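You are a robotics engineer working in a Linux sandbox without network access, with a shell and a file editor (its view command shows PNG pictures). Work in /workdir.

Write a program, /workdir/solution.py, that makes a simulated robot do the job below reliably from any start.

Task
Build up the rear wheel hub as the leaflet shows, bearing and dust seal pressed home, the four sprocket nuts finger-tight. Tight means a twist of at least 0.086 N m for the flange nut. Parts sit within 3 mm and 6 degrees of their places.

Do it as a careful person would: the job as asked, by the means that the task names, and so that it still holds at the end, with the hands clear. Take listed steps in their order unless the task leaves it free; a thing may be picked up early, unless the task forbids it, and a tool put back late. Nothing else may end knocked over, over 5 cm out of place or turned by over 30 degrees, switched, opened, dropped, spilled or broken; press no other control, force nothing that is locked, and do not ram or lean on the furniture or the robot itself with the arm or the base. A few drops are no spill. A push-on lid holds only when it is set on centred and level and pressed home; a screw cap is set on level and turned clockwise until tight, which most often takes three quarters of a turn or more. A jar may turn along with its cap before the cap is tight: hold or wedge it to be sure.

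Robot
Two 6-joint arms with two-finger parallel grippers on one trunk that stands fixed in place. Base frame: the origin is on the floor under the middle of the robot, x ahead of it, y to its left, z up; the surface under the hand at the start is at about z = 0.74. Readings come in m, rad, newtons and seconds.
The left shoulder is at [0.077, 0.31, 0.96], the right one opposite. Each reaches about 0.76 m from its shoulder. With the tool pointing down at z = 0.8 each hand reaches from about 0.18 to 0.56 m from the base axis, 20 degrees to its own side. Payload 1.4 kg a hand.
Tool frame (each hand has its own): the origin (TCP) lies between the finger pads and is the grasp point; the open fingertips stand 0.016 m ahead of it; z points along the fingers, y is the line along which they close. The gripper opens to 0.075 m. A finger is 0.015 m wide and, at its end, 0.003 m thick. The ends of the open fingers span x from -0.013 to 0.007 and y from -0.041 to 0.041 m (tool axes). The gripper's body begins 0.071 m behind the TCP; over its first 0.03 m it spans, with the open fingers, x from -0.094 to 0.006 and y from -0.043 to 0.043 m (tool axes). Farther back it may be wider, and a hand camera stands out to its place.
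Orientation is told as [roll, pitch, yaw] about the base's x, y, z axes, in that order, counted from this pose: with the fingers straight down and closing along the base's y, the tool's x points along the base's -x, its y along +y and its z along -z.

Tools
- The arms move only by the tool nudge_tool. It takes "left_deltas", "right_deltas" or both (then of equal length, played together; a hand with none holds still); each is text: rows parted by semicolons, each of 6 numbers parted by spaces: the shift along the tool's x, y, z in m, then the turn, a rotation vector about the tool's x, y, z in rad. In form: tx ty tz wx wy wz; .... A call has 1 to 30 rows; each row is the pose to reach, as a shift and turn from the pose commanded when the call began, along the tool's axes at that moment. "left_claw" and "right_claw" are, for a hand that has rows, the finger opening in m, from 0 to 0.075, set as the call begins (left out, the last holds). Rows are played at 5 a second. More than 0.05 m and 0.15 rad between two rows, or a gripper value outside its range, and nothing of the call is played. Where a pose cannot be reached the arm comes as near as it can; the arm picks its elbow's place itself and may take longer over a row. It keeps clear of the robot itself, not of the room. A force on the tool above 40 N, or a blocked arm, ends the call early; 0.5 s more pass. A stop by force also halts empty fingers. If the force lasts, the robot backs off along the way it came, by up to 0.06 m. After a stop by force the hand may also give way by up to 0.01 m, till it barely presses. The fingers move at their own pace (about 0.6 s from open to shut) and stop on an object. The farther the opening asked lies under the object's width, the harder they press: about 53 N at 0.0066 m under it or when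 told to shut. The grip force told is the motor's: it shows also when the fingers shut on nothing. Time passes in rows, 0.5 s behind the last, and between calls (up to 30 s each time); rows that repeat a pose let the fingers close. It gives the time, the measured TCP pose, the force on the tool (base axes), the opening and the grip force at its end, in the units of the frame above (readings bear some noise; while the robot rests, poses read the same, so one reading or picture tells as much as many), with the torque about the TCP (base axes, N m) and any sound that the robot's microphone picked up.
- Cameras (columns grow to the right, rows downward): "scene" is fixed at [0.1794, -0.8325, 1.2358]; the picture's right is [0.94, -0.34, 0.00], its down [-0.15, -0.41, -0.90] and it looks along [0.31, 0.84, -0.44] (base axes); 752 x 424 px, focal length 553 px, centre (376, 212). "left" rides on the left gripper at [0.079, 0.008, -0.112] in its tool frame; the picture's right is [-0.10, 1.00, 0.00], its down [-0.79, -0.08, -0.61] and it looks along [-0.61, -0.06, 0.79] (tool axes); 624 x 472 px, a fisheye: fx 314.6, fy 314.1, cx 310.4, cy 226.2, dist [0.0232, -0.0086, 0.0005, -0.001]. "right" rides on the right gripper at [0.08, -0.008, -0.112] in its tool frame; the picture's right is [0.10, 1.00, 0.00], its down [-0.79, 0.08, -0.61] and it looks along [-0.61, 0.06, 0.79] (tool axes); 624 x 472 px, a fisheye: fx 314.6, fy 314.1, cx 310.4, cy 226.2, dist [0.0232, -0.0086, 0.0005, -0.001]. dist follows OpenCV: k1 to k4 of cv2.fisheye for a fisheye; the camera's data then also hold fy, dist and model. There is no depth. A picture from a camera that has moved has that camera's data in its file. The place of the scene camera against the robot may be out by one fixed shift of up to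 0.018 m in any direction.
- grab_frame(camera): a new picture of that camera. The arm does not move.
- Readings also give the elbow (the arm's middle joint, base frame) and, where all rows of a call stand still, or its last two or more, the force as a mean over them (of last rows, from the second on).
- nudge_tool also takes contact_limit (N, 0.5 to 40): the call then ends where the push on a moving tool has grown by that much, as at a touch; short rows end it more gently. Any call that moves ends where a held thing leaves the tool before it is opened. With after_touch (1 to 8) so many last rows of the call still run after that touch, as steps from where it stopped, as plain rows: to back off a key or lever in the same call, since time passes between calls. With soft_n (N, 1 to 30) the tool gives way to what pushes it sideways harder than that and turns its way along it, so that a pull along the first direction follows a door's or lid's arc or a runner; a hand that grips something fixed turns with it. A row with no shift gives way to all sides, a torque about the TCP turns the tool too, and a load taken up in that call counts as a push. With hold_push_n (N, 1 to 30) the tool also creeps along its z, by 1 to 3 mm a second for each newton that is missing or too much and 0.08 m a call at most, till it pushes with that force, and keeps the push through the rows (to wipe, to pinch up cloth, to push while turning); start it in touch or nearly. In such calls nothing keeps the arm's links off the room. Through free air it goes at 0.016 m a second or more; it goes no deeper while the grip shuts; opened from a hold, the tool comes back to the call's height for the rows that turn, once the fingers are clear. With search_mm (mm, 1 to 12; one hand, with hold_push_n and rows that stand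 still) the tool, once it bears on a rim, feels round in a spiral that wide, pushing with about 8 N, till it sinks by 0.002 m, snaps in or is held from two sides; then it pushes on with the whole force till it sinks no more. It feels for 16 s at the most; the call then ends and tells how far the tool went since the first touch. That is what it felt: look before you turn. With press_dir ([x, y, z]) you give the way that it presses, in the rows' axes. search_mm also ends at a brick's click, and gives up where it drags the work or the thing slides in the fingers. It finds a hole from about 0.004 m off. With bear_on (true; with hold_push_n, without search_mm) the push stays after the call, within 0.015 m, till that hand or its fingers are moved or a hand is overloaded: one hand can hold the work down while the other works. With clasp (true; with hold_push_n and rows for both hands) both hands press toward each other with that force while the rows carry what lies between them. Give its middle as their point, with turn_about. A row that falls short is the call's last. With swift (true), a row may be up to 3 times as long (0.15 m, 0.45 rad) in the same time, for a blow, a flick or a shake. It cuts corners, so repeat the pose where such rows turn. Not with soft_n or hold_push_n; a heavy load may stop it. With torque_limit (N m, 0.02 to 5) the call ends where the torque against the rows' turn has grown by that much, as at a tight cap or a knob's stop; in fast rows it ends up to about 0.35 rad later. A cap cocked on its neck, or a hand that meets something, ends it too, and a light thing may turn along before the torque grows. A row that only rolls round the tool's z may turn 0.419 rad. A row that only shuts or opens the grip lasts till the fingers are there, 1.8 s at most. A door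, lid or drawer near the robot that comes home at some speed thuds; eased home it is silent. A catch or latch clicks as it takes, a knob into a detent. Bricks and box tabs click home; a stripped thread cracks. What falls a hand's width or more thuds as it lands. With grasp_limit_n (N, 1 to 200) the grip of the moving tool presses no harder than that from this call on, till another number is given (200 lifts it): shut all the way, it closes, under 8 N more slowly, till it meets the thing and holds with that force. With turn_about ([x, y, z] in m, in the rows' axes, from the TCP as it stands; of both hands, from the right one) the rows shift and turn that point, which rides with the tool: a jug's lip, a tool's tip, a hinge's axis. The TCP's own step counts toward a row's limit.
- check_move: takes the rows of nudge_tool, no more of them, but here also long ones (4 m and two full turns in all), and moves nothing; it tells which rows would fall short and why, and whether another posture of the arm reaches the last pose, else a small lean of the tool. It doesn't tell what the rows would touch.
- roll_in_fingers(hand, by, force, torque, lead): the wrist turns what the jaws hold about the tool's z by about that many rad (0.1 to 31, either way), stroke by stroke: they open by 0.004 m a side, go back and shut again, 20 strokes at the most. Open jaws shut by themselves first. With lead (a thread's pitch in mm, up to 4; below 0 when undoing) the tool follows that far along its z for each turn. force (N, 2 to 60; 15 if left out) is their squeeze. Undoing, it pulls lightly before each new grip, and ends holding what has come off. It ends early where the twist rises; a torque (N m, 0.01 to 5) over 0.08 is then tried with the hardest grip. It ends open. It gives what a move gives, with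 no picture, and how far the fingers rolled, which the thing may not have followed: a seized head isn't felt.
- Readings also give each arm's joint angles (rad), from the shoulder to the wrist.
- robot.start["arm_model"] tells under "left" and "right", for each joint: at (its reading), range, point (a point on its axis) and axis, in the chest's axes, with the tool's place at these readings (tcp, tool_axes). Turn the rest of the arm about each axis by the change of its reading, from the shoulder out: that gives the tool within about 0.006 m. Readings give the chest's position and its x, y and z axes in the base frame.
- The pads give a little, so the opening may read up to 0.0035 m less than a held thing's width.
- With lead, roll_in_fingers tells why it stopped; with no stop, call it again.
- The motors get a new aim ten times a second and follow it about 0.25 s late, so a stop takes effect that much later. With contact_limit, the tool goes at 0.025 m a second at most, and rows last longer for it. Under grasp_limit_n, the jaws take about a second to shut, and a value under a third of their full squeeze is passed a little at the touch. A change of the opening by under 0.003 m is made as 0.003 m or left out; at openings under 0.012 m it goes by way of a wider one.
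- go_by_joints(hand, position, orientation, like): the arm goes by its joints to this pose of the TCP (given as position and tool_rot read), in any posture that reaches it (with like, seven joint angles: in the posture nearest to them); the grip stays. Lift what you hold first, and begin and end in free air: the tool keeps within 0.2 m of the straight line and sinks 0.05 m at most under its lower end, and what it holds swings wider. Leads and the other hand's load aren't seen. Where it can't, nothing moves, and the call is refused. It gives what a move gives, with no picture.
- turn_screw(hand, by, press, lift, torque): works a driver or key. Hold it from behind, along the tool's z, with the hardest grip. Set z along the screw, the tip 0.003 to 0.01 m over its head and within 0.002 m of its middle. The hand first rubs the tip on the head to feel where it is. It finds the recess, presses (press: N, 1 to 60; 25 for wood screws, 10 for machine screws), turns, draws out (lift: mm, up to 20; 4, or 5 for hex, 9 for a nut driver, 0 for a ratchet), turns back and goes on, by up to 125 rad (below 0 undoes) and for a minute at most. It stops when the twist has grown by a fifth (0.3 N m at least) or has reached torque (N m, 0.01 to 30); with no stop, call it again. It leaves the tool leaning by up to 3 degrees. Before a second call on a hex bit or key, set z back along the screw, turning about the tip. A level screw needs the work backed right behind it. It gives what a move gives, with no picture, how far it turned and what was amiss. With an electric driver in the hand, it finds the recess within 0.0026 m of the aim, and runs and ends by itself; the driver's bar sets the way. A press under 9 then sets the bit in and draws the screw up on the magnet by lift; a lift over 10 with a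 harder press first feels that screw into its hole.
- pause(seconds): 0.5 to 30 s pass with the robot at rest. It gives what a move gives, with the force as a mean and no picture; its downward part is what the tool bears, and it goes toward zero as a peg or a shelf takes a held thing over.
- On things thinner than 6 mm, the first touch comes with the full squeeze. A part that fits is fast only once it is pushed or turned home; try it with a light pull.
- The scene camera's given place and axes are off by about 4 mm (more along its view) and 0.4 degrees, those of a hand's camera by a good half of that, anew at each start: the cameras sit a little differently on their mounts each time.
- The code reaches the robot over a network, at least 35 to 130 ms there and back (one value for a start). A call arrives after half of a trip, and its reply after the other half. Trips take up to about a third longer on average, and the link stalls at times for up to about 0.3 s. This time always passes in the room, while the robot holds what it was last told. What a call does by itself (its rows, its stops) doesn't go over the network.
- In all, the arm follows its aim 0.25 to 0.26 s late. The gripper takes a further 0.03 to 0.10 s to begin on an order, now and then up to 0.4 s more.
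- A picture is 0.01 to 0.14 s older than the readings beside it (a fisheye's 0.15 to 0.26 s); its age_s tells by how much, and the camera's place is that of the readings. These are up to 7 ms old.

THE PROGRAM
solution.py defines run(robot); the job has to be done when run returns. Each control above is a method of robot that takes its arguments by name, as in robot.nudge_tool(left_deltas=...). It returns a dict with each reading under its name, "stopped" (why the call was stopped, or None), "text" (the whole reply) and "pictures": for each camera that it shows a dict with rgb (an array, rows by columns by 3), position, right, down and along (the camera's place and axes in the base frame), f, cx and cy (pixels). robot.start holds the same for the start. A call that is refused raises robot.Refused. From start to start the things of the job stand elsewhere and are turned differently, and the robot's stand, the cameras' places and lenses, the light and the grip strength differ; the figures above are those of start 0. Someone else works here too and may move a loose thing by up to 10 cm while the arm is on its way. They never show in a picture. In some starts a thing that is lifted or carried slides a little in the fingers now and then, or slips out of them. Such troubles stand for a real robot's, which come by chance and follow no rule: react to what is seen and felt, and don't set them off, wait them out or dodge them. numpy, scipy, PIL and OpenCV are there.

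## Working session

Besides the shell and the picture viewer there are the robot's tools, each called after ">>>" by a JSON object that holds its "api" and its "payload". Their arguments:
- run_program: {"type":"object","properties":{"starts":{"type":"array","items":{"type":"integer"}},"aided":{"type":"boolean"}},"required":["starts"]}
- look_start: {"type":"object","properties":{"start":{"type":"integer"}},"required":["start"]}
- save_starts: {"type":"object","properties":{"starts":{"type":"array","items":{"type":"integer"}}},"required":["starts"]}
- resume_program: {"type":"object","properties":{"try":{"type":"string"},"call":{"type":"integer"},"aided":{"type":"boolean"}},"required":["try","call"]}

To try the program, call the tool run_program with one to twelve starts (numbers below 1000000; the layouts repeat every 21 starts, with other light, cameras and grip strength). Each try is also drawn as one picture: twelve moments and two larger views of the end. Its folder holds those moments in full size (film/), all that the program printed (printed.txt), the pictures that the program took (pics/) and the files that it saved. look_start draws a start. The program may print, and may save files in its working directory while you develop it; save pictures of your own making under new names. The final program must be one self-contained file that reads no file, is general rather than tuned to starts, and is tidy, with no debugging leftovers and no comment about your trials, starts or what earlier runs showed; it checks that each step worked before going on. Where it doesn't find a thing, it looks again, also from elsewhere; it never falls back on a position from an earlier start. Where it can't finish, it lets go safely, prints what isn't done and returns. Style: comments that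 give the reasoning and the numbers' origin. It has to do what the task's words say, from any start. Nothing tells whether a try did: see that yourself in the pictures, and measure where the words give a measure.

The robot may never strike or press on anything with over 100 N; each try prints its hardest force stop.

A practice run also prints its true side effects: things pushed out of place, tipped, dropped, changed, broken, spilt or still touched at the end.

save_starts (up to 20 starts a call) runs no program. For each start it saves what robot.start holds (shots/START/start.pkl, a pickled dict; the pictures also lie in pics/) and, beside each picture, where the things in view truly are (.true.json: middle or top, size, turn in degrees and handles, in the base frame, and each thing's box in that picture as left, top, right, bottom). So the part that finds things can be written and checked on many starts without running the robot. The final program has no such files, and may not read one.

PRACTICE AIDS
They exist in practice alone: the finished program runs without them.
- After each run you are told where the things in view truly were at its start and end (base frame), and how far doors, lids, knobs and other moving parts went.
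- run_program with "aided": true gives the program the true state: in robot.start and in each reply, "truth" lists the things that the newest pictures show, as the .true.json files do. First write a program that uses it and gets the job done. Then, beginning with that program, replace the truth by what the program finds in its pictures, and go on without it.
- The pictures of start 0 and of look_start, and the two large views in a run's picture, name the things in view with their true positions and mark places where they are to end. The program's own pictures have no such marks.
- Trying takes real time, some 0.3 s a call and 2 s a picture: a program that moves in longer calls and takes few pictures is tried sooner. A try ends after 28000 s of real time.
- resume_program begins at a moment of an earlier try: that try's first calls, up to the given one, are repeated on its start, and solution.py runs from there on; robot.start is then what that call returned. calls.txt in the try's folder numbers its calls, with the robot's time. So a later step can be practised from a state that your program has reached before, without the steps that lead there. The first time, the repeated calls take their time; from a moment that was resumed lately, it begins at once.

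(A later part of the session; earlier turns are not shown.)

```bash
cd /workdir; cat src/f_hand.py
```

```text
# ---------------------------------------------------------------- a hand at work

GAP = 14 * MM                    # how much wider than a part the fingers stand when they go down over it
SHUT = 13 * MM                   # an opening at which the fingers hide little and don't yet count as a grip
# Points on the fingers (which move out by half the opening), and on rail, wrist and camera, in the tool's frame.
FINGER_POINTS = np.array([(x, side * thick, 16 - rise) for side in (-1, 1) for rise, thick in ((0, 3), (6, 4), (13, 5.5), (25, 7.5), (45, 15.5))
                          for x in np.linspace(6, -6.5 - 0.88 * rise, 3 + (rise > 20))]) * MM
BODY_POINTS = np.array([*itertools.product((6, -25, -60, -94), (-48, -16, 16, 48), (-36,)), *itertools.product((-94,), (-45, 45), (-100,)),
                        (-80, 0, -170), (-80, 0, -240), *itertools.product((75, 97), (-16, 16), (-110, -132))]) * MM


class Setback(Exception):
    """A step didn't go as planned. It can be tried again."""


class Hand(Arm):
    def __init__(self, robot, side, readings, bench):
        super().__init__(robot, side, readings)
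        self.bench = bench
        self.part, self.grip, self.width = None, None, 0.0     # what it holds, its pose in the tool's frame, the opening
        # What the joints' friction leaves an arrival short by, where the last one was, and how many there were in a row.
        self.trim, self.arrival, self.arrivals = np.zeros(6), np.eye(4), 0

    # -- what can be reached, and how easily

    def range(self, places):
        return length(places[..., :2] - self.foot(self.errors)[:2, 3])

    def outline(self, opening):
        """Points on the hand, and on what it holds, in the tool's frame; also for a list of openings."""
        points = np.vstack([FINGER_POINTS, BODY_POINTS] + ([apply(self.grip, self.part.kind.hull)] if self.part else []))
        outward = np.zeros_like(points)
        outward[:len(FINGER_POINTS), 1] = np.sign(FINGER_POINTS[:, 1]) / 2
        return points + np.multiply.outer(opening, outward)

    def clearance(self, poses, opening, *but):
        camera = apply(poses, BODY_POINTS)[..., 2].min(axis=-1) - TABLE
        return np.minimum(self.bench.clearance(apply(poses, self.outline(opening)), *but), camera)

    def effort(self, poses, opening, lift, *but):
        """A cost for each of the tool's poses, in radians of lean; infinite if it, or `lift` above it, can't be had."""
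        slack = np.minimum(self.slack(poses), self.slack(shift(z=lift) @ poses))
        room = np.zeros(slack.shape)
        room[slack > 0] = self.clearance(poses[slack > 0], np.broadcast_to(opening, slack.shape)[slack > 0], *but)
        cost = abs(self.solve(poses)[..., 4:]) @ (0.15, 0.05) + 1.5 * np.maximum(0.2 - slack, 0) + 40 * np.maximum(12 * MM - room, 0)
        return np.where(room > 2 * MM, cost, np.inf)

    def within_reach(self, pose):
        """The pose, drawn back toward the shoulder as far as need be."""
        out = (pose[:3, 3] - SHOULDERS[self.side]) * [1, 1, 0]
        poses = np.array([shift(*-out / length(out) * back) @ pose for back in np.arange(0, 0.1, 2 * MM)])
        return poses[np.minimum(self.slack(poses), 0).argmax()]

    def vantages(self, point, distances, swings, rolls=(0,)):
        """The free poses from which the camera sees a point above the fingers, the least contorted first."""
        ahead, poses, costs = heading(point - SHOULDERS[self.side]), [], []
        for distance, swing, roll, lean in itertools.product(distances, swings, rolls, np.arange(-0.1, 0.9, 0.1)):
            axes = tool_pose((0, 0, 0), ahead + swing, lean) @ turn(z=roll)
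            poses.append(shift(*point - apply(axes, self.given_mount[:3, 3] + distance * np.array([-0.35, 0, 0.94]))) @ axes)
            costs.append(abs(lean) + 0.4 * abs(swing))
        poses = np.array(poses)[np.argsort(costs)]
        high = poses[:, 2, 3] > self.bench.skyline() + 0.05
        return poses[high & (self.slack(poses) > 0.05) & (self.clearance(poses, 0.075) > 0.03)]

    # -- moving

    def give(self, joints, force, point=(0, 0, 0)):
        """How far past their place the soft joints have to be aimed to exert this force at a point of the tool."""
        lever = forward(joints)[:3, :3] @ point
        return jacobian(joints).T @ np.r_[force, np.cross(lever, force)] / STIFFNESS

    def aim_for(self, pose):
        joints = self.solve(moved(pose, self.trim))
        return joints + (self.give(joints, self.part.kind.weight * UP, self.grip[:3, 3]) if self.part else 0)

    def move(self, path, claw=None, **options):
        stop = self.play(path, claw, **options)
        if self.part and abs(self.opening() - self.width) > 5 * MM:
            raise Setback(f"the {self.part.kind.name} slipped out of the fingers")
        if stop:
            raise Setback(stop)

    def through(self, aims, pace):
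        path = []
        for aim in aims:
            path += self.rows_to(aim, pace, path[-1] if path else None)
        return path

    def climb(self, pose, height):
        """Poses that lead straight up from this one until hand and load are above `height`."""
        rise = height - apply(pose, self.outline(self.opening()))[:, 2].min()
        return [pose] + [self.within_reach(shift(z=z) @ pose) for z in np.linspace(0, rise, int(np.ceil(max(rise, 0) / 0.02)) + 1)[1:]]

    def rise(self, height=None):
        poses = self.climb(self.pose(), height or self.bench.skyline() + 0.02)[1:]
        if poses:
            self.move(self.through(map(self.aim_for, poses), 0.02))
        if self.adrift:
            self.anchor()

    def travel(self, pose, claw=None, rest=1):
        """Goes up, across and down to a pose, high enough to clear everything on the way."""
        opening = max(self.opening(), claw or 0)
        for height in self.bench.skyline() + np.array([0.02, 0.04, 0.07, 0.11]):
            down = self.climb(pose, height)[::-1]
            across = self.rows_to(self.solve(down[0]), 0.015, self.solve(self.climb(self.pose(), height)[-1]))
            if self.clearance(self.true_pose(np.array(across)), opening).min() > 0.012:
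                break
        else:
            raise Setback("no clear way for the hand")
        self.rise(height)
        path = self.through(map(self.aim_for, down[:1] + down), 0.025 if self.part else 0.035)
        self.move(path + path[-1:] * rest, claw)

    def arrive(self, pose):
        """Comes to a pose with every joint turning its usual way, so that friction stops it equally short each time."""
        joints, aim = self.solve(pose), self.aim_for(pose)
        axes, drop = turn(z=joints[0])[:3, :3], 12 * MM
        run = joints - self.solve(moved(pose, np.r_[axes @ (-drop * abs(pose[:2, 2] @ axes[:2, 0]), 0, drop), axes @ (2 * DEG, 0, 0)]))
        run[5] = run[5] if abs(run[5]) > 0.015 else 0.02
        self.move(self.rows_to(aim - run, 0.02) + [aim - run * left for left in (1, 0.65, 0.35, 0.15, 0, 0)])
        LOG("arrive", self, pose)
        # Each arrival also has a chance error of about 1 mm, so the trim is a mean over those at one place.
        self.arrivals = self.arrivals + 1 if length(offset(self.arrival, pose)[:3]) < 0.06 else 1
        self.arrival, bound = pose, spread(6, 8, 1.5, 1.5)
        self.trim = np.clip(self.trim + offset(self.pose(), pose) / min(self.arrivals + 0.4, 3.5), -bound, bound)

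    def creep(self, *poses, pace=3 * MM):
        """Moves slowly through these poses, and keeps whatever push the arm has."""
        lead = self.aim - self.joints()
        path = self.through([self.solve(pose) + lead for pose in poses], pace)
        self.move(path + path[-1:])

    def bear(self, newtons):
        """Pushes down with this force, beside the weight of what is held."""
        joints = self.joints()
        path = self.rows_to(joints + self.give(joints, -newtons * UP), 0.015)
        return self.play(path + path[-1:] * 2)

    def look_at(self, point, distances=(0.26, 0.3, 0.35, 0.42)):
        for distance in distances:
            poses = self.vantages(np.array(point), [distance], (0, -0.4, 0.4, -0.8, 0.8))
            if len(poses):
                self.travel(poses[0], None if self.part else SHUT, rest=4)
                return self.look()
        raise Setback("no pose to look from")

    def park(self):
        pose = tool_pose((0.25, 0.42 * np.sign(SHOULDERS[self.side][1]), 0.97), 0)
        if length(self.pose()[:3, 3] - pose[:3, 3]) > 0.05:
            self.travel(pose)

    # -- taking and letting go

    def sight(self, part, pixels):
        view = self.look()
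        if self.bench.resight(view, part, pixels) < DOUBTFUL:
            self.bench.lose(part)
            raise Setback(f"the {part.kind.name} isn't where it was")
        return view

    def take(self, part, grasp, width):
        """Grips a part, with the tool at `grasp` in its frame. Each look, from nearer, corrects the next move."""
        def above(lift):
            return shift(z=lift) @ part.pose @ grasp

        name, claw = part.kind.name, min(width + GAP, 0.075)
        depth = part.shape.height - apply(grasp, (0, 0, TIPS))[2]
        hover = self.within_reach(above(max(depth + 0.03, 0.05)))
        self.travel(hover, claw, rest=0)
        self.arrive(hover)
        self.bench.review(self.sight(part, 20), part)
        if part.level == TABLE and np.isinf(self.effort(above(0)[None], claw, 0.02, part)[0]):
            raise Setback(f"the {name} has to be taken another way")
        self.arrive(self.within_reach(above(depth + 9 * MM)))
        self.sight(part, 8)
        for tolerance in np.array([1.2, 1.5, 2, 3]) * MM:
            self.arrive(above(0))
            miss = offset(self.sight(part, 4).tool, above(0))
            LOG("miss", miss)
            if length(miss[:2]) < 1.3 * tolerance and abs(miss[2]) < tolerance:
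                break
        else:
            raise Setback(f"the fingers don't get round the {name}")
        stop = self.play([self.aim] * 7, 0, grasp_limit_n=part.kind.squeeze)
        # The pads give by up to 3.5 mm, and rubber by more.
        if stop or not -6.5 * MM < self.opening() - width < 3 * MM:
            raise Setback(f"the grip on the {name} is {self.opening() / MM:.1f} mm wide")
        view = self.look()
        fit = view.fit(part.shape, part.pose, spread(2, 0.7, 0.2 + 200 * part.kind.radius ** 2, 5), self.bench.around(part.pose, part), reach=5)
        self.bench.parts.remove(part)
        self.part, self.grip, self.width = part, inverse(view.tool) @ fit.pose, self.opening()
        LOG("grip", self, view, fit, grasp)

    def let_go(self, pose):
        """Opens the fingers a little; the part is then taken to be at `pose`."""
        part, self.part = self.part, None
        part.pose = pose
        self.bench.parts.append(part)
        self.move([self.aim] * 4, max(self.width + 0.01, 0.015), grasp_limit_n=200)
        return part

    def carry_over(self, goal):
        """Carries the held part to above a goal, and looks."""
        pose = self.climb(goal @ inverse(self.grip), self.bench.skyline() + 0.012)[-1]
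        self.travel(pose, rest=0)
        self.arrive(pose)
        return self.look()

    def see_held(self, view, *near):
        """Takes the part's pose in the fingers from a view: it may have slid."""
        kind, guess = self.part.kind, view.tool @ self.grip
        # One picture tells little of a small part's range and tilt, so these are let be unless the part has clearly shifted.
        doubt = spread(0.3, 0.3, 0.2 + 300 * kind.radius ** 2, 2)
        fit = view.fit(kind.shape, guess, doubt, near, reach=4)
        if fit.match < SURE + 0.05:
            shifted = view.fit(kind.shape, view.slide(kind.shape, guess, 16, near), doubt * [1, 1, 1, 3, 3, 2], near, reach=7)
            fit = shifted if shifted.match > fit.match + 0.12 else fit
        self.grip = inverse(view.tool) @ fit.pose
        LOG("held", self, view, fit, guess)
        return fit

    def set_down(self, goal):
        """Stands the held part on the bench."""
        self.see_held(self.carry_over(goal))
        self.arrive(shift(z=6 * MM) @ goal @ inverse(self.grip))
        self.creep(shift(z=-2 * MM) @ goal @ inverse(self.grip))
        self.bear(0.5)
        self.let_go(levelled(self.pose() @ self.grip, TABLE)).level = TABLE
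        self.rise()
```

```bash
cd /workdir; sed -n 1,270p src/g_job.py
```

```text
# ---------------------------------------------------------------- the job

Plan = collections.namedtuple("Plan", "cost hand part grasp width goal")
# Heights of a part's foot over that of its base (the hub, later the carrier), in mm: at home, where it is lined up,
# where it is let down to, and below which it has gone in.
Seat = collections.namedtuple("Seat", "home hover low inside")
SEATS = {TUBES: Seat(15, 53.5, 41, 46.5), BEARINGS: Seat(50, 66, 54, 60.9), DAMPERS: Seat(38, 66.5, 46, 56), CARRIERS: Seat(45.5, 66, 45, 50),
         SPROCKETS: Seat(24.3, 46, 35, 40), NUTS: Seat(30.3, 45.5, 35, 39.5), SEALS: Seat(29, 42, 32, 36), COLLARS: Seat(29, 42, 28, 33)}
POCKETS = [turn(z=yaw + np.pi / 4) @ shift(POCKET * MM) for yaw in QUARTERS]
CROSSWISE = [shift(*np.array(STUDS[index]) * MM) for index in (0, 2, 1, 3)]
SURVEY = [(0.4, 0.45), (0.64, 0.45), (0.68, 0.16), (0.54, 0.02), (0.4, 0.13)]     # places to look at, on each hand's side
NUT_RANGE = 0.42                 # within this of a shoulder, upright fingers reach all studs of the hub
PITCH, STROKE = 1.25 * MM, 120 * DEG


class Job:
    def __init__(self, robot):
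        self.bench, readings = Bench(), dict(robot.start)
        self.refusal = robot.Refused
        self.hands = [Hand(robot, side, readings, self.bench) for side in SHOULDERS]
        self.base = None             # the part that the next ones are lined up with
        self.site = None             # where the hub is to be built up
        self.rack = None             # where the sprocket's rack is

    def use(self, hand):
        """Gets the other hand out of the way."""
        for other in self.hands:
            if other is not hand:
                other.park()
        return hand

    def nearest_hand(self, place):
        return min(self.hands, key=lambda hand: hand.range(place))

    # -- getting to know the arms and the bench

    def get_bearings(self):
        self.bench.parts, calibration, views = [], Calibration(self.hands), []
        for hand in self.hands:
            views += [self.use(hand).look_at((x, y * np.sign(SHOULDERS[hand.side][1]), TABLE), (0.33, 0.38, 0.44)) for x, y in SURVEY]
        for view in views[::2]:
            calibration.add_fingers(view)
        hub = self.spot_hub(views, calibration)
        for hand in self.hands[::-1]:
            views += self.circle_hub(self.use(hand), hub, calibration)
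        self.map_bench(views, hub)
        # Parts to both sides of the hub extend the calibration over the bench.
        for part in self.bench.all(CARRIERS) + self.bench.all(DAMPERS):
            for view in self.bench.best_views(views, part.kind, part.pose, part)[:8]:
                fit = self.bench.refine(view, part.shape, part.pose, spread(10, 10, 5, 8), 8, part)
                if fit.match > SURE:
                    calibration.add(view, fit, part)
        misses = calibration.solve()
        LOG("cal", np.percentile(misses, (50, 75, 90, 100)), len(misses))
        if np.median(misses) > 20:
            raise Setback("the pictures don't agree on where the arms are")
        self.map_bench(views, hub)
        LOG("missing", [kind.name for kind in self.bench.missing()], self.bench.leaflet)

    def spot_hub(self, views, calibration):
        """Finds the hub while the cameras' places are still degrees off."""
        found = []
        for view in sorted(views, key=lambda view: abs(view.eye[1])):
            for _, guess in itertools.islice(self.bench.patches([view], HUBS), 4):
                if self.bench.best_views([view], HUBS, guess):
                    found.append((view.seek(HUB, guess, 30, HUBS.yaws()[::3], (0.9, 1, 1.1)), view))
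            if found and max(fit.match for fit, _ in found) > SURE:
                fit, view = max(found, key=lambda pair: pair[0].match)
                self.base = Part(HUBS, fit.pose)
                self.bench.parts.append(self.base)
                calibration.add(view, fit, self.base)
                calibration.solve()
                return self.base
        raise Setback("the hub isn't to be seen")

    def circle_hub(self, hand, hub, calibration):
        """Looks at the hub from postures that differ as much as they can, and calibrates the arm on it."""
        poses = hand.vantages(hub.pose[:3, 3] + 0.05 * UP, (0.2, 0.25, 0.3), (-1.1, -0.55, 0, 0.55, 1.1), (-0.8, 0, 0.8))
        poses = poses[(poses[:, 2, 3] > TABLE + 0.135) & (poses[:, 2, 2] < -np.cos(0.65))]
        joints, order, views = hand.solve(poses) * [2, 2, 2, 1.5, 1.5, 0.7], [0], []
        while len(order) < min(8, len(poses)):
            order.append(length(joints[:, None] - joints[order]).min(axis=1).argmax())
        for pose in poses[sorted(order, key=lambda index: joints[index, 5]) if len(poses) else []]:
            hand.travel(pose, 0.05, rest=4)
            view = hand.look()
            fit = view.seek(HUB, hub.pose, 60, (-0.12, 0, 0.12), (0.9, 1, 1.1))
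            LOG("circle", hand.side, fit.match, offset(hub.pose, fit.pose))
            if fit.match > SURE:
                calibration.add(view, fit, hub)
                calibration.add_fingers(view)
                calibration.solve()
                views.append(view)
        if len(views) < 5:
            raise Setback("too few views of the hub")
        return views

    def map_bench(self, views, hub):
        for view in views:
            view.locate()
        self.bench.parts = [hub]
        self.bench.chart(views)
        self.bench.search(views)
        self.rack = next((part.pose[:2, 3] for part in self.bench.all(SPROCKETS)), None)

    def find(self, kind, count):
        """Looks until so many parts of a kind are known: where one was last or may be, then all over the bench."""
        views, seen = [], []
        anywhere = [np.array([x, y]) for x in (0.4, 0.55, 0.7) for y in np.arange(-0.6, 0.55, 0.18)]
        while len(self.bench.all(kind)) < count:
            hints = [place for _, which, place in sorted(self.bench.hints, key=lambda hint: -hint[0]) if which is kind]
            others = sorted(anywhere, key=lambda place: length(place - seen[0]) if seen else -self.bench.gaps(place))
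            places = [place for place in hints + others if all(length(place - done) > 0.04 for done in seen)]
            if not places:
                raise Setback(f"no {kind.name} is to be found")
            seen.append(places[0])
            try:
                views.append(self.use(self.nearest_hand(places[0])).look_at((*places[0], TABLE)))
            except Setback as setback:
                print(setback)
                continue
            self.bench.review(views[-1])
            self.bench.search(views[-3:])
            LOG("find", kind.name, places[0], [kind.name for kind in self.bench.missing()])
        if kind is HUBS:
            self.base = self.bench.all(HUBS)[0]

    # -- making room

    def way_gaps(self, places, start, end):
        """How far places lie from the strip that the hub sweeps between two points."""
        run = end - start
        along = np.clip(dot(places - start, run) / (dot(run, run) + 1e-9), 0, 1)
        return length(places - start - along[..., None] * run) - HUBS.radius

    def in_the_way(self, sites):
        """For each loose part: whether it keeps the hub from being drawn to each of these sites."""
        start, blocking = self.base.pose[:2, 3], {}
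        for part in self.bench.parts:
            if part is not self.base:
                blocking[part] = np.any([(self.way_gaps(disc[:2], start, sites) < disc[2] + 0.012) | (length(sites - disc[:2]) < HUBS.radius + disc[2] + 0.02)
                                         for disc in part.discs()], axis=0)
        return blocking

    def choose_site(self):
        """A place where one hand reaches all studs upright and the other as much as can be, with few parts in the way."""
        main = self.nearest_hand(np.mean([part.pose[:2, 3] for part in self.bench.parts if part.kind in (HUBS, NUTS, CARRIERS, SPROCKETS)], axis=0))
        other = self.hands[1 - self.hands.index(main)]
        sites, margins = GRID[::2, ::2][self.bench.margin[::2, ::2] > 0.06], self.bench.margin[::2, ::2][self.bench.margin[::2, ::2] > 0.06]
        costs = (200 * np.maximum(main.range(sites) - NUT_RANGE + 0.005, 0) + 25 * np.maximum(other.range(sites) - 0.46, 0)
                 + 60 * np.maximum(0.08 - margins, 0) + 2 * length(sites - self.base.pose[:2, 3]))
        costs += sum(blocks * (1 + part.kind.weight / 3) for part, blocks in self.in_the_way(sites).items())
        self.site = sites[costs.argmin()]
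        LOG("site", self.site, costs.min(), self.base.pose[:2, 3])

    def spots(self, part):
        """Free places for a part in all its turns, as costs and poses; those near the hub's site cost least."""
        places, radius = GRID[::8, ::8], part.kind.radius
        room = np.minimum(self.bench.gaps(places, part), self.way_gaps(places, self.base.pose[:2, 3], self.site) - 0.015) - radius
        if self.rack is not None:
            room = np.minimum(room, length(places - self.rack) - radius - 0.11)
        edge, way = self.bench.margin[::8, ::8] - radius, length(places - part.pose[:2, 3])
        far = np.min([hand.range(places) + max(hand.range(self.site) - 0.48, 0) * 2 for hand in self.hands], axis=0)
        costs = 6 * np.maximum(far - 0.44, 0) + 15 * np.maximum(0.05 - room, 0) + 10 * np.maximum(0.03 - edge, 0) + 0.5 * way
        free = (room > 0.02) & (edge > 0.012) & (way > 0.04) & (far < 0.68)
        spins = ALL_TURNS[::2]
        return np.repeat(costs[free], len(spins)), np.array([upright((*place, TABLE)) @ spins for place in places[free]]).reshape(-1, 4, 4)

    def plans(self, hands, part, starts, goals, extra=0, leans=LEANS, rough=False):
        """From each pose in `starts`, the easiest way to take a part and bring it to one of the goals, which may cost `extra`."""
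        grasps, widths, leans, prices = part.kind.grasps(leans, rough)
        # A part that has to be taken off the hub again can't keep the fingers clear of the hub.
        but = [part] + [other for other in self.bench.parts if other.fitted and part.level > TABLE]
        plans = [Plan(np.inf, *[None] * 5)] * len(starts)
        for hand in hands:
            def taking(picks):
                return hand.effort(starts[:, None] @ grasps[picks], widths[picks] + GAP, 0.03, *but)

            def putting(picks):
                return (hand.effort(goals[:, None] @ grasps[picks], widths[picks] + 0.01, 0.02, *but).T + extra).T

            # The end with the fewer poses tells which grasps of each lean are worth trying at the other.
            costs = prices + (taking if len(starts) < len(goals) else putting)(slice(None)).min(axis=0)
            few = 200 // max(len(starts), len(goals)) + 3
            picks = [index for value in set(leans) for index in np.argsort(np.where(leans == value, costs, np.inf))[:few]
                     if leans[index] == value and np.isfinite(costs[index])]
            if picks:
                ends = putting(picks)
                for start, totals in enumerate(taking(picks) + prices[picks] + ends.min(axis=0)):
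                    best = totals.argmin()
                    if totals[best] < plans[start].cost:
                        plans[start] = Plan(totals[best], hand, part, grasps[picks[best]], widths[picks[best]], goals[ends[:, best].argmin()])
        return plans

    def set_aside(self, part, onward=None, depth=2):
        """Moves a part to a free place from where `onward` costs little; if the fingers can't get at it, its nearest neighbour."""
        costs, goals = self.spots(part)
        if len(goals):
            costs += np.minimum([plan.cost for plan in onward(part, goals)], 2.5) * 1.5 if onward else 0
            for best in np.array_split(costs.argsort(), len(costs) // 500 + 1):
                plan, = self.plans(self.hands, part, part.pose[None], goals[best], costs[best], rough=True)
                if plan.hand:
                    LOG("ferry", plan)
                    self.use(plan.hand).take(part, plan.grasp, plan.width)
                    return plan.hand.set_down(plan.goal)
        neighbours = [other for other in self.bench.parts if other is not part and other is not self.base and not other.fitted]
        if not depth or not neighbours:
            raise Setback(f"no way to take the {part.kind.name}")
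        return self.set_aside(min(neighbours, key=lambda other: length(other.pose[:2, 3] - part.pose[:2, 3]) - other.kind.radius), None, depth - 1)

    def draw_hub_near(self):
        """The hub stands beyond the reach of upright fingers, so it is slid to the front of the bench."""
        self.find(HUBS, 1)
        self.choose_site()
        for _ in range(14):
            hub = self.base
            blocking = [part for part, blocks in self.in_the_way(self.site).items() if blocks]
            if length(hub.pose[:2, 3] - self.site) < 0.008:
                hub.fitted = True
                return
            if blocking:
                self.set_aside(min(blocking, key=lambda part: part.kind.weight + part.pose[0, 3]))
                continue
            yaws = np.arange(-2, 3) * 0.3
            goals = np.array([upright((*self.site, TABLE), yaw_of(hub.pose) + yaw) for yaw in yaws])
            plan, = self.plans(self.hands, hub, hub.pose[None], goals, 0.3 * abs(yaws))
            if not plan.hand:
                raise Setback("no way to take hold of the hub")
            LOG("drag", plan)
            hand = self.use(plan.hand)
            hand.take(hub, plan.grasp, plan.width)
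            start = hand.pose() @ hand.grip
            run = offset(start, plan.goal) * [1, 1, 0, 0, 0, 1]
            hand.creep(*[moved(start, run * share) @ inverse(hand.grip) for share in np.linspace(0, 1, 12)[1:]], pace=8 * MM)
            hand.creep(moved(start, run) @ inverse(hand.grip))
            hand.bear(0)
            hand.let_go(levelled(hand.pose() @ hand.grip, TABLE))
            hand.rise()
            hand.sight(hub, 15)
        raise Setback("the hub doesn't get to its place")

    # -- fitting parts

    def see_base(self, view, pixels, *near):
        """Takes the base's pose from a view, and that of the parts on it along with it."""
        base, others = self.base, self.bench.around(self.base.pose, self.base) + list(near)
        if base.shape is CROWN:
            others = [other for other in others if other[0] is not SPROCKET]
        guess = levelled(base.pose, base.level)
        fit = view.fit(base.shape, view.slide(base.shape, guess, pixels, others), spread(3, 2, 0.6, 3), others, reach=5)
        if fit.match < DOUBTFUL:
            fit = view.seek(base.shape, guess, 130, np.arange(-40, 45, 10) * DEG, (0.9, 1, 1.1), others)
            if fit.match < DOUBTFUL + 0.1:
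                raise Setback("the hub isn't where it was")
        change = fit.pose @ inverse(base.pose)
        for part in self.bench.parts:
            if part.fitted:
                part.pose = change @ part.pose
        return fit

    def fetch(self, kind, places, hands, leans):
        """Takes a part that can go to one of these places on the base. Returns the hand, and the place as the part will have it."""
        seat, spins = SEATS[kind], ALL_TURNS if kind is NUTS else kind.likenesses()

        def onward(part, starts):
            goals = np.concatenate([self.base.pose @ place @ shift(z=seat.hover * MM) @ spins for place in places])
            return self.plans(hands, part, starts, goals, leans=leans)

        for _ in range(5):
```

```bash
cd /workdir; sed -n 270,510p src/g_job.py; cat dev/log.py; cat dev/mk.sh
```

```text
        for _ in range(5):
            self.find(kind, sum(part.fitted for part in self.bench.all(kind)) + 1)
            loose = [part for part in self.bench.all(kind) if not part.fitted]
            plan = min((onward(part, part.pose[None])[0] for part in loose), key=lambda plan: plan.cost)
            if plan.cost < 1.0:
                LOG("fetch", plan)
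                self.use(plan.hand).take(plan.part, plan.grasp, plan.width)
                return plan.hand, inverse(self.base.pose) @ plan.goal @ shift(z=-seat.hover * MM)
            self.set_aside(min(loose, key=lambda part: length(part.pose[:2, 3] - self.site)), onward)
        raise Setback(f"no way to bring the {kind.name}")

    def gauge(self, hand, place, pixels=5, view=None):
        """From one view: the held part's pose relative to its place."""
        view = view or hand.look()
        held = hand.see_held(view, *self.bench.around(self.base.pose))
        base = self.see_base(view, pixels, (hand.part.shape, held.pose))
        relative = inverse(self.base.pose @ place) @ held.pose
        LOG("gauge", relative, held, base, view, hand)
        return relative

    def insert(self, hand, place):
        """Lines the held part up over its place and lets it down until it has gone in."""
        kind, seat = hand.part.kind, SEATS[hand.part.kind]
        keyed = kind.turns and kind is not NUTS

        def goal():
            return self.base.pose @ place @ shift(z=seat.hover * MM)

        self.gauge(hand, place, 25, hand.carry_over(goal()))
        for _ in range(4):
            for tolerance in np.array([0.6, 0.7, 0.8, 1.0, 1.2, 1.6]) * MM:
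                hand.arrive(goal() @ inverse(hand.grip))
                miss = self.gauge(hand, place)
                if length(miss[:2, 3]) + keyed * abs(yaw_of(miss)) * 0.02 < tolerance and abs(miss[2, 3] - seat.hover * MM) < 3 * MM:
                    break
            hand.creep(shift(z=seat.low * MM - miss[2, 3]) @ hand.pose())
            hand.bear(2)
            for radius in (1.2 * MM, 2.2 * MM, None):
                if self.gauge(hand, place)[2, 3] < seat.inside * MM:
                    return
                if radius:
                    here = hand.pose()
                    hand.creep(*[shift(radius * np.cos(a), radius * np.sin(a), -MM) @ here for a in np.arange(9) * np.pi / 4], shift(z=-2 * MM) @ here)
                    hand.bear(2)
        raise Setback(f"the {kind.name} doesn't go in")

    def height_of(self, hand, part, place):
        """Looks at a part that is in its place, and returns how far above home it sits (None, if it isn't there)."""
        view, home = hand.look(), SEATS[part.kind].home * MM
        self.see_base(view, 15)
        others = self.bench.around(part.pose, part)
        fits = [view.fit(part.shape, self.base.pose @ place @ shift(z=home + lift * MM) @ turn(z=yaw), spread(0.4, 2, 1.5, 1 + 9 * (part.kind is NUTS)), others, reach=4)
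                for lift in (0, 2.5, 5, 8) for yaw in (NUTS.yaws() if part.kind is NUTS else [0])]
        fit = max(fits, key=lambda fit: fit.match)
        height = (inverse(self.base.pose) @ fit.pose)[2, 3] - home
        LOG("height", part, height, fit, view, [round(fit.match, 2) for fit in fits])
        if fit.match < DOUBTFUL:
            return None
        part.pose = fit.pose
        return height

    def press(self, hand, point, forces, opening, yaw=None):
        """Presses on a point with the fingertips, harder and harder until it snaps. Returns their height over the base's foot."""
        spins = ALL_TURNS if yaw is None else [turn(z=yaw), turn(z=yaw + np.pi)]
        poses = np.array([shift(*point) @ spin @ tool_pose((0, 0, 0), 0, lean) @ shift(z=-TIPS) for lean in LEANS[:7] for spin in spins])
        costs = hand.effort(shift(z=0.02) @ poses, opening, 0.005, *self.fitted()) + 3 * length(poses[:, :2, 2])
        pose = poses[costs.argmin()]
        hand.travel(shift(z=0.015) @ pose, opening, rest=0)
        hand.arrive(shift(z=8 * MM) @ pose)
        hand.creep(shift(z=-2 * MM) @ pose)
        for force in forces:
            stop = hand.bear(force)
            LOG("press", force, hand.snapped, offset(pose, hand.pose()))
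            if stop or hand.snapped:
                break
        hand.bear(2)
        view = hand.look()
        self.see_base(view, 10)
        height = apply(inverse(self.base.pose) @ view.tool, hand.outline(opening))[:, 2].min()
        LOG("tips", height / MM)
        hand.bear(0)
        hand.rise()
        return height

    def fitted(self):
        return [part for part in self.bench.parts if part.fitted]

    def seat(self, kind, places):
        """Puts a part of this kind into one of these places, and sees that it is home."""
        hand, place = self.fetch(kind, places, self.hands, LEANS[:{SPROCKETS: 10, SEALS: 4}.get(kind, 6)])
        hand.snapped = False
        self.insert(hand, place)
        home = SEATS[kind].home * MM
        part = hand.let_go(self.base.pose @ place @ shift(z=home))
        part.fitted = True
        hand.rise()
        for attempt in range(3):
            top = apply(self.base.pose @ place, (0, 0, home + part.shape.height))
            if kind is DAMPERS:
                # Black in a dark pocket shows its height poorly, and it often hangs on a rib: it is pushed down and felt for.
                height = self.press(hand, top, (3, 6 + 5 * attempt), 0.03, yaw_of(part.pose)) - home - part.shape.height
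                if abs(height) < 2 * MM:
                    return part
                continue
            height = self.height_of(hand, part, place)
            if height is None:
                break
            if height < 1.5 * MM and (hand.snapped or kind not in (BEARINGS, SEALS) or attempt == 2):
                return part
            if kind in (BEARINGS, SEALS):
                self.press(hand, top + height * UP, (4, 10, 16, 22, 28, 34, 38), 27 * MM)
            else:
                self.press(hand, top + height * UP, (3, 6), 0.8 * kind.radius, yaw_of(part.pose))
        self.bench.lose(part)
        raise Setback(f"the {kind.name} doesn't sit right")

    def fit_damper(self):
        filled = [part.pose[:2, 3] for part in self.bench.all(DAMPERS) if part.fitted]
        self.seat(DAMPERS, [place for place in POCKETS if all(length((self.base.pose @ place)[:2, 3] - at) > 0.02 for at in filled)])

    def fit_carrier(self):
        self.base = self.seat(CARRIERS, [np.eye(4)])
        self.base.level = TABLE + SEATS[CARRIERS].home * MM

    def fit_sprocket(self):
        self.seat(SPROCKETS, [np.eye(4)])
        self.base.shape = CROWN

    def fit_nut(self):
        """Sets a nut on the next stud and runs it down, a third of a turn a stroke."""
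        stud = CROSSWISE[sum(part.fitted for part in self.bench.all(NUTS)) % 4]
        at = (self.base.pose @ stud)[:3, 3]
        hand = self.nearest_hand(self.site)
        # A stroke is centred on the middle of the wrist's roll. There the arm reaches least far, and may need a little lean.
        ahead = heading(at - SHOULDERS[hand.side])
        lean = next((lean for lean in LEANS[:3] if hand.slack(tool_pose(at + 0.075 * UP, ahead, lean)) > 0.1), LEANS[3])
        self.fetch(NUTS, [stud], [hand], (lean,))
        facing = heading(-inverse(hand.grip)[:3, 0])
        place = stud @ turn(z=ahead + STROKE / 2 - facing - yaw_of(self.base.pose))
        self.insert(hand, place)
        foot = (inverse(self.base.pose) @ hand.pose() @ hand.grip)[2, 3]
        grasp, centred = inverse(hand.grip), tool_pose((0, 0, 5.5 * MM), facing, lean) @ shift(z=-TIPS)
        nut, hand.part = hand.part, None
        nut.pose, nut.fitted = self.base.pose @ place @ shift(z=foot), True
        self.bench.parts.append(nut)
        home = SEATS[NUTS].home * MM
        for count in range(32):
            def swept(angle):
                return self.base.pose @ place @ shift(z=max(foot - PITCH * angle / (2 * np.pi), home)) @ turn(z=-angle) @ grasp

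            tight = self.twist(hand, swept, 3 if count else 0)
            grasp = centred
            if tight:
                hand.move([hand.aim] * 4, 0.022)
                hand.rise()
                height = self.height_of(hand, nut, stud)
                if height is not None and height < 1.5 * MM:
                    return
                break
            foot -= PITCH * STROKE / (2 * np.pi)
            hand.move([hand.aim] * 2 + hand.through([hand.solve(swept(angle)) for angle in np.r_[np.linspace(STROKE, 0, 17)[1:], 0]], 0.02), 0.022)
            if count % 3 == 0:
                height = self.height_of(hand, nut, stud)
                foot = foot if height is None else home + height
            LOG("stroke", count, foot - home, offset(swept(0), hand.pose()))
        self.bench.lose(nut)
        raise Setback("the nut doesn't run down")

    @staticmethod
    def twist(hand, swept, wait):
        """One stroke with the fingers shut. Returns whether the nut has become tight."""
        angles = np.r_[np.linspace(0, STROKE, 17)[1:], STROKE]
        path = [hand.aim] * wait + hand.through([hand.solve(swept(angle)) for angle in angles], 0.02)
        while hand.play(path, 0, torque_limit=0.15):
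            # The roll joint gives 0.1 rad per N m and has 0.1 N m of friction: a lag of 0.033 rad is a twist of over 0.2 N m.
            here = hand.pose()
            for angle in np.arange(1, 13) * 0.025:
                hand.move([hand.solve(here @ turn(z=angle))] * 2)
                LOG("lag", angle, (hand.aim - hand.joints())[5], hand.readings[hand.side + "_wrist_torque"][2])
                if (hand.aim - hand.joints())[5] > 0.033:
                    return True
            turned = offset(hand.pose(), swept(0))[5]
            path = hand.through([hand.solve(swept(angle)) for angle in angles if angle > min(turned, STROKE - 0.01)], 0.02)
        return False

    # -- carrying on after setbacks

    def recover(self):
        """Frees the hands: a part that is still held is stood on the bench."""
        for hand in self.hands:
            part = hand.part
            if part and (abs(hand.opening() - hand.width) > 5 * MM or part.kind is HUBS):
                self.bench.lose(hand.let_go(hand.pose() @ hand.grip))
            elif part:
                hand.rise()
                costs, goals = self.spots(part)
                hand.set_down(goals[(costs + hand.effort(goals @ inverse(hand.grip), hand.width + 0.01, 0.02)).argmin()])
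            elif hand.readings[hand.side + "_grip_force"] > 3:
                hand.play([hand.aim] * 4, hand.opening() + GAP, grasp_limit_n=200)
            hand.rise()

    def persevere(self, step):
        """Does a step, with fresh tries after setbacks. Returns whether it got done."""
        for _ in range(7):
            try:
                self.recover()
                step()
                return True
            except (Setback, self.refusal) as setback:
                print("Setback:", setback)
        return False

    def withdraw(self):
        for hand in self.hands:
            hand.park()

    def steps(self):
        """The leaflet's steps, in its order."""
        centre = [np.eye(4)]
        return ([("finding the parts", self.get_bearings), ("drawing the hub near", self.draw_hub_near),
                 ("distance tube", lambda: self.seat(TUBES, centre)), ("bearing", lambda: self.seat(BEARINGS, centre))]
                + [(f"damper {number}", self.fit_damper) for number in (1, 2, 3, 4)]
                + [("carrier", self.fit_carrier), ("sprocket", self.fit_sprocket)]
                + [(f"nut {number}", self.fit_nut) for number in (1, 2, 3, 4)]
                + [("dust seal", lambda: self.seat(SEALS, centre)), ("collar", lambda: self.seat(COLLARS, centre))])


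def run(robot):
    job = Job(robot)
    left = job.steps()
    while left and job.persevere(left[0][1]):
        print("Done:", left.pop(0)[0])
    job.persevere(job.withdraw)
    print("Not done: " + ", ".join(name for name, _ in left) if left else "The hub is built up.")


# ---- development logger (never part of the final program)
import pickle, os, traceback, io
np.set_printoptions(precision=3,suppress=True,linewidth=200)
DEV=dict(n=0,t=0,truth=[],pic=0,step=0,job=None)
def W(*a):
    with open('log.txt','a') as f: print('#%d t%.0f'%(DEV['n'],DEV['t']),*a,file=f)
def mm(v): return '['+' '.join('%.1f'%x for x in np.ravel(v)*1e3)+']'
def six(v): return '['+' '.join('%.1f'%x for x in v*([1e3]*3+[57.3]*3))+']'
def extra(r): return ' | '.join(l for l in r['text'].split('\n') if not l.startswith(('time','left_','right_','chest','stops so far')) and 'joints allow' not in l and l)
class Spy:
    def __init__(s,robot): s.robot=robot; s.start=robot.start; s.Refused=robot.Refused
    def __getattr__(s,k):
        def f(**a):
            try: r=getattr(s.robot,k)(**a)
            except s.Refused as e: W('REFUSED',k,e); raise
            DEV['n']+=1; DEV['t']=r.get('time',DEV['t'])
            if k=='grab_frame': DEV['truth']=r.get('truth') or []
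            elif extra(r) and 'go_by' not in k: W('  said:',extra(r)[:200])
            return r
        return f
def draw(view,items,name=None,half=None,size=400):
    pts=[]
    for shape,pose,*o in items:
        e=view.seen_edges(shape,pose,o[0] if o else ())
        if len(e)==0: continue
        _,px,n,_=view.trace(e,pose); m,c=view.nearest_edges(px,n,2); pts.append(np.c_[px,(abs(m)<.6)&(c>.5)])
    pts=np.vstack(pts) if pts else np.array([[312,230,0.]])
    c=(pts[:,:2].max(0)+pts[:,:2].min(0))/2; hw=half or max(45,np.ptp(pts[:,:2],axis=0).max()/2+15); sc=size/2/hw
    M=np.array([[sc,0,size/2-c[0]*sc],[0,sc,size/2-c[1]*sc]]); im=cv2.warpAffine(view.rgb[...,::-1].copy(),M,(size,size),flags=cv2.INTER_CUBIC)
    for u in pts: cv2.circle(im,tuple(int(v) for v in (u[:2]@M[:,:2].T+M[:,2])*16),14,(0,255,0) if u[2] else (0,0,255),-1,cv2.LINE_AA,4)
    if name:
        os.makedirs('d',exist_ok=True); cv2.putText(im,name,(3,14),0,.5,(0,255,255),1); cv2.imwrite('d/'+name+'.jpg',im,[1,88])
    return im
class Pk(pickle.Pickler):
    def persistent_id(s,o):
        if isinstance(o,Spy): return 'robot'
        if isinstance(o,(Kind,Shape)):
            for k,v in globals().items():
                if v is o: return k
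        if isinstance(o,type) and o.__name__=='Refused': return 'refused'
        if isinstance(o,type) and globals().get(o.__name__) is o and o.__name__ in('Job','Hand','Bench','Part','View','Fit','Arm','Calibration'): return o.__name__
def dump(name,o):
    with open(name,'wb') as f: Pk(f).dump(o)
def load(name,robot=None):
    class U(pickle.Unpickler):
        def persistent_load(s,k): return robot if k=='robot' else getattr(robot,'Refused',None) if k=='refused' else globals()[k]
    return U(open(name,'rb')).load()
def keep(tag,view,**o):
    os.makedirs('k',exist_ok=True); v=View.__new__(View); v.__dict__={k:x for k,x in view.__dict__.items() if k not in('image','grain','colours','past_hand','arm')}
    dump('k/%04d_%s.pkl'%(DEV['n'],tag),dict(view=v,truth=DEV['truth'],**o))
TN=dict(sprocket='chain')
def true_of(kind,near):
    L=[t for t in DEV['truth'] if TN.get(kind.name,kind.name) in t['name'] and not(kind.name=='sprocket' and 'carrier' in t['name'])]
    if L:
        t=min(L,key=lambda t:length(np.array(t['centre'][:2])-near[:2])); return np.array([*t['centre'][:2],t['foot_top_z'][0]]),t
    return None,None
def true_rel(part_kind,pose):
    J=DEV['job']; b,_=true_of(J.base.kind,J.base.pose[:3,3])
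    if b is None: return ''
    p,t=true_of(part_kind,pose[:3,3]+b-J.base.pose[:3,3])
    return '' if p is None else 'TRUE-est %s h%.0f'%(mm((p-b)-(pose[:3,3]-J.base.pose[:3,3])),1e3*np.ptp(t['foot_top_z']))
def LOG(tag,*a):
    J=DEV['job']; name='%04d_%s'%(DEV['n'],tag)
    if tag in('ferry','drag','fetch'):
        p=a[0]; W(tag,p.part.kind.name,p.hand.side,'lean %.2f cost %.2f'%(np.arccos(min(1,-p.grasp[2,2])),p.cost),mm(p.part.pose[:2,3]),'->',mm(p.goal[:2,3]))
    elif tag=='gauge':
        rel,held,base,view,hand=a; W(tag,six(offset(np.eye(4),rel)),'m %.2f %.2f'%(held.match,base.match),'w%.1f'%(hand.opening()*1e3),true_rel(hand.part.kind,held.pose))
        draw(view,[(hand.part.shape,held.pose,J.bench.around(J.base.pose)),(J.base.shape,J.base.pose,J.bench.around(J.base.pose,J.base)+[(hand.part.shape,held.pose)])],name); keep(tag,view,held=hand.part,fit=held,parts=J.bench.parts,base=J.base)
    elif tag=='height':
        part,h,fit,view,ms=a; W(tag,part.kind.name,'%.1f tilt %.1f m %.2f'%(h*1e3,tilt_of(inverse(J.base.pose)@fit.pose)/DEG,fit.match),true_rel(part.kind,fit.pose))
        draw(view,[(part.shape,fit.pose,J.bench.around(part.pose,part))],name); keep(tag,view,part=part,parts=J.bench.parts,base=J.base)
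    elif tag=='sight':
        part,view,m,old=a; (m<.6 or length(offset(old,part.pose)[:3])>.0025) and W(tag,part.kind.name,'m %.2f moved'%m,six(offset(old,part.pose)),'z %.1f'%(1e3*(part.pose[2,3]-TABLE))); draw(view,[(part.shape,part.pose)],name)
    elif tag=='grip':
        hand,view,fit,grasp=a; W(tag,'w%.1f m %.2f'%(hand.opening()*1e3,fit.match),'off',six(offset(np.eye(4),grasp@hand.grip))); draw(view,[(hand.part.shape,fit.pose)],name)
    elif tag=='arrive':
        h,P=a
        with open('arrive.txt','a') as f: _print(DEV['n'],int(h.side=='left'),h.part.kind.weight if h.part else 0,h.arrivals,*np.r_[P[:3,3],offset(h.pose(),P),h.trim].round(5),file=f)
    elif tag=='held':
        hand,view,fit,guess=a
        if length(offset(guess,fit.pose)[:3])>.001 or fit.match<.55: W('  held m %.2f slid'%fit.match,six(offset(guess,fit.pose))); draw(view,[(hand.part.shape,fit.pose)],name)
    elif tag in('circle','press','stroke','miss'): W(tag,*[six(x) if isinstance(x,np.ndarray) else '%.4g'%x if isinstance(x,float) else x for x in a])
    else: W(tag,*['%.4g'%x if isinstance(x,float) else x for x in a])
_print=print
def print(*a,**k):
    if not k: W('>>',*a)
    if k or not str(a[0]).startswith('Done'): _print(*[str(x)[:110] for x in a] if not k else a,**k)
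def run(robot):
    R=Spy(robot); cfg=eval(open('/workdir/dev/cfg.txt').read())
    if cfg.get('resume'):
        S=load(cfg['resume'],R); job=S['job']; DEV.update(n=S['n'],step=S['step']); job.refusal=R.Refused; exec(cfg.get('fix',''))
    else: job=Job(R)
    DEV['job']=job; left=job.steps()[DEV['step']:cfg.get('until')]
    try:
        while left and job.persevere(left[0][1]):
            print('Done:',left.pop(0)[0]); DEV['step']+=1
            r=job.hands[0].readings; r.pop('pictures',None); dump('ck%02d.pkl'%DEV['step'],dict(job=job,n=DEV['n'],step=DEV['step'])); W('CHECKPOINT',DEV['step'])
        job.persevere(job.withdraw)
    except Exception: _print(traceback.format_exc()[-700:]); W(traceback.format_exc())
    print('Not done: '+left[0][0] if left else 'ALL DONE','t=%.0f'%DEV['t'])
_run=run
def run(robot):
    cfg=eval(open('/workdir/dev/cfg.txt').read())
    if not cfg.get('exp'): return _run(robot)
    R=Spy(robot)
    if cfg.get('resume'): S=load(cfg['resume'],R); job=S['job']; DEV.update(n=S['n'],step=S['step']); job.refusal=R.Refused
    else: job=Job(R)
    DEV['job']=job; g=dict(globals(),job=job,R=R); exec(open('/workdir/dev/'+cfg['exp']).read(),g)
#!/bin/bash
# dev build: mk.sh "{'until':3}"   final build: mk.sh final
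cd /workdir
if [ "$1" = final ]; then cat src/[a-z]_*.py | grep -v '^ *LOG(' > solution.py; else echo "${1:-dict()}" > dev/cfg.txt; cat src/[a-z]_*.py dev/log.py > solution.py; fi
python -m py_compile solution.py
```

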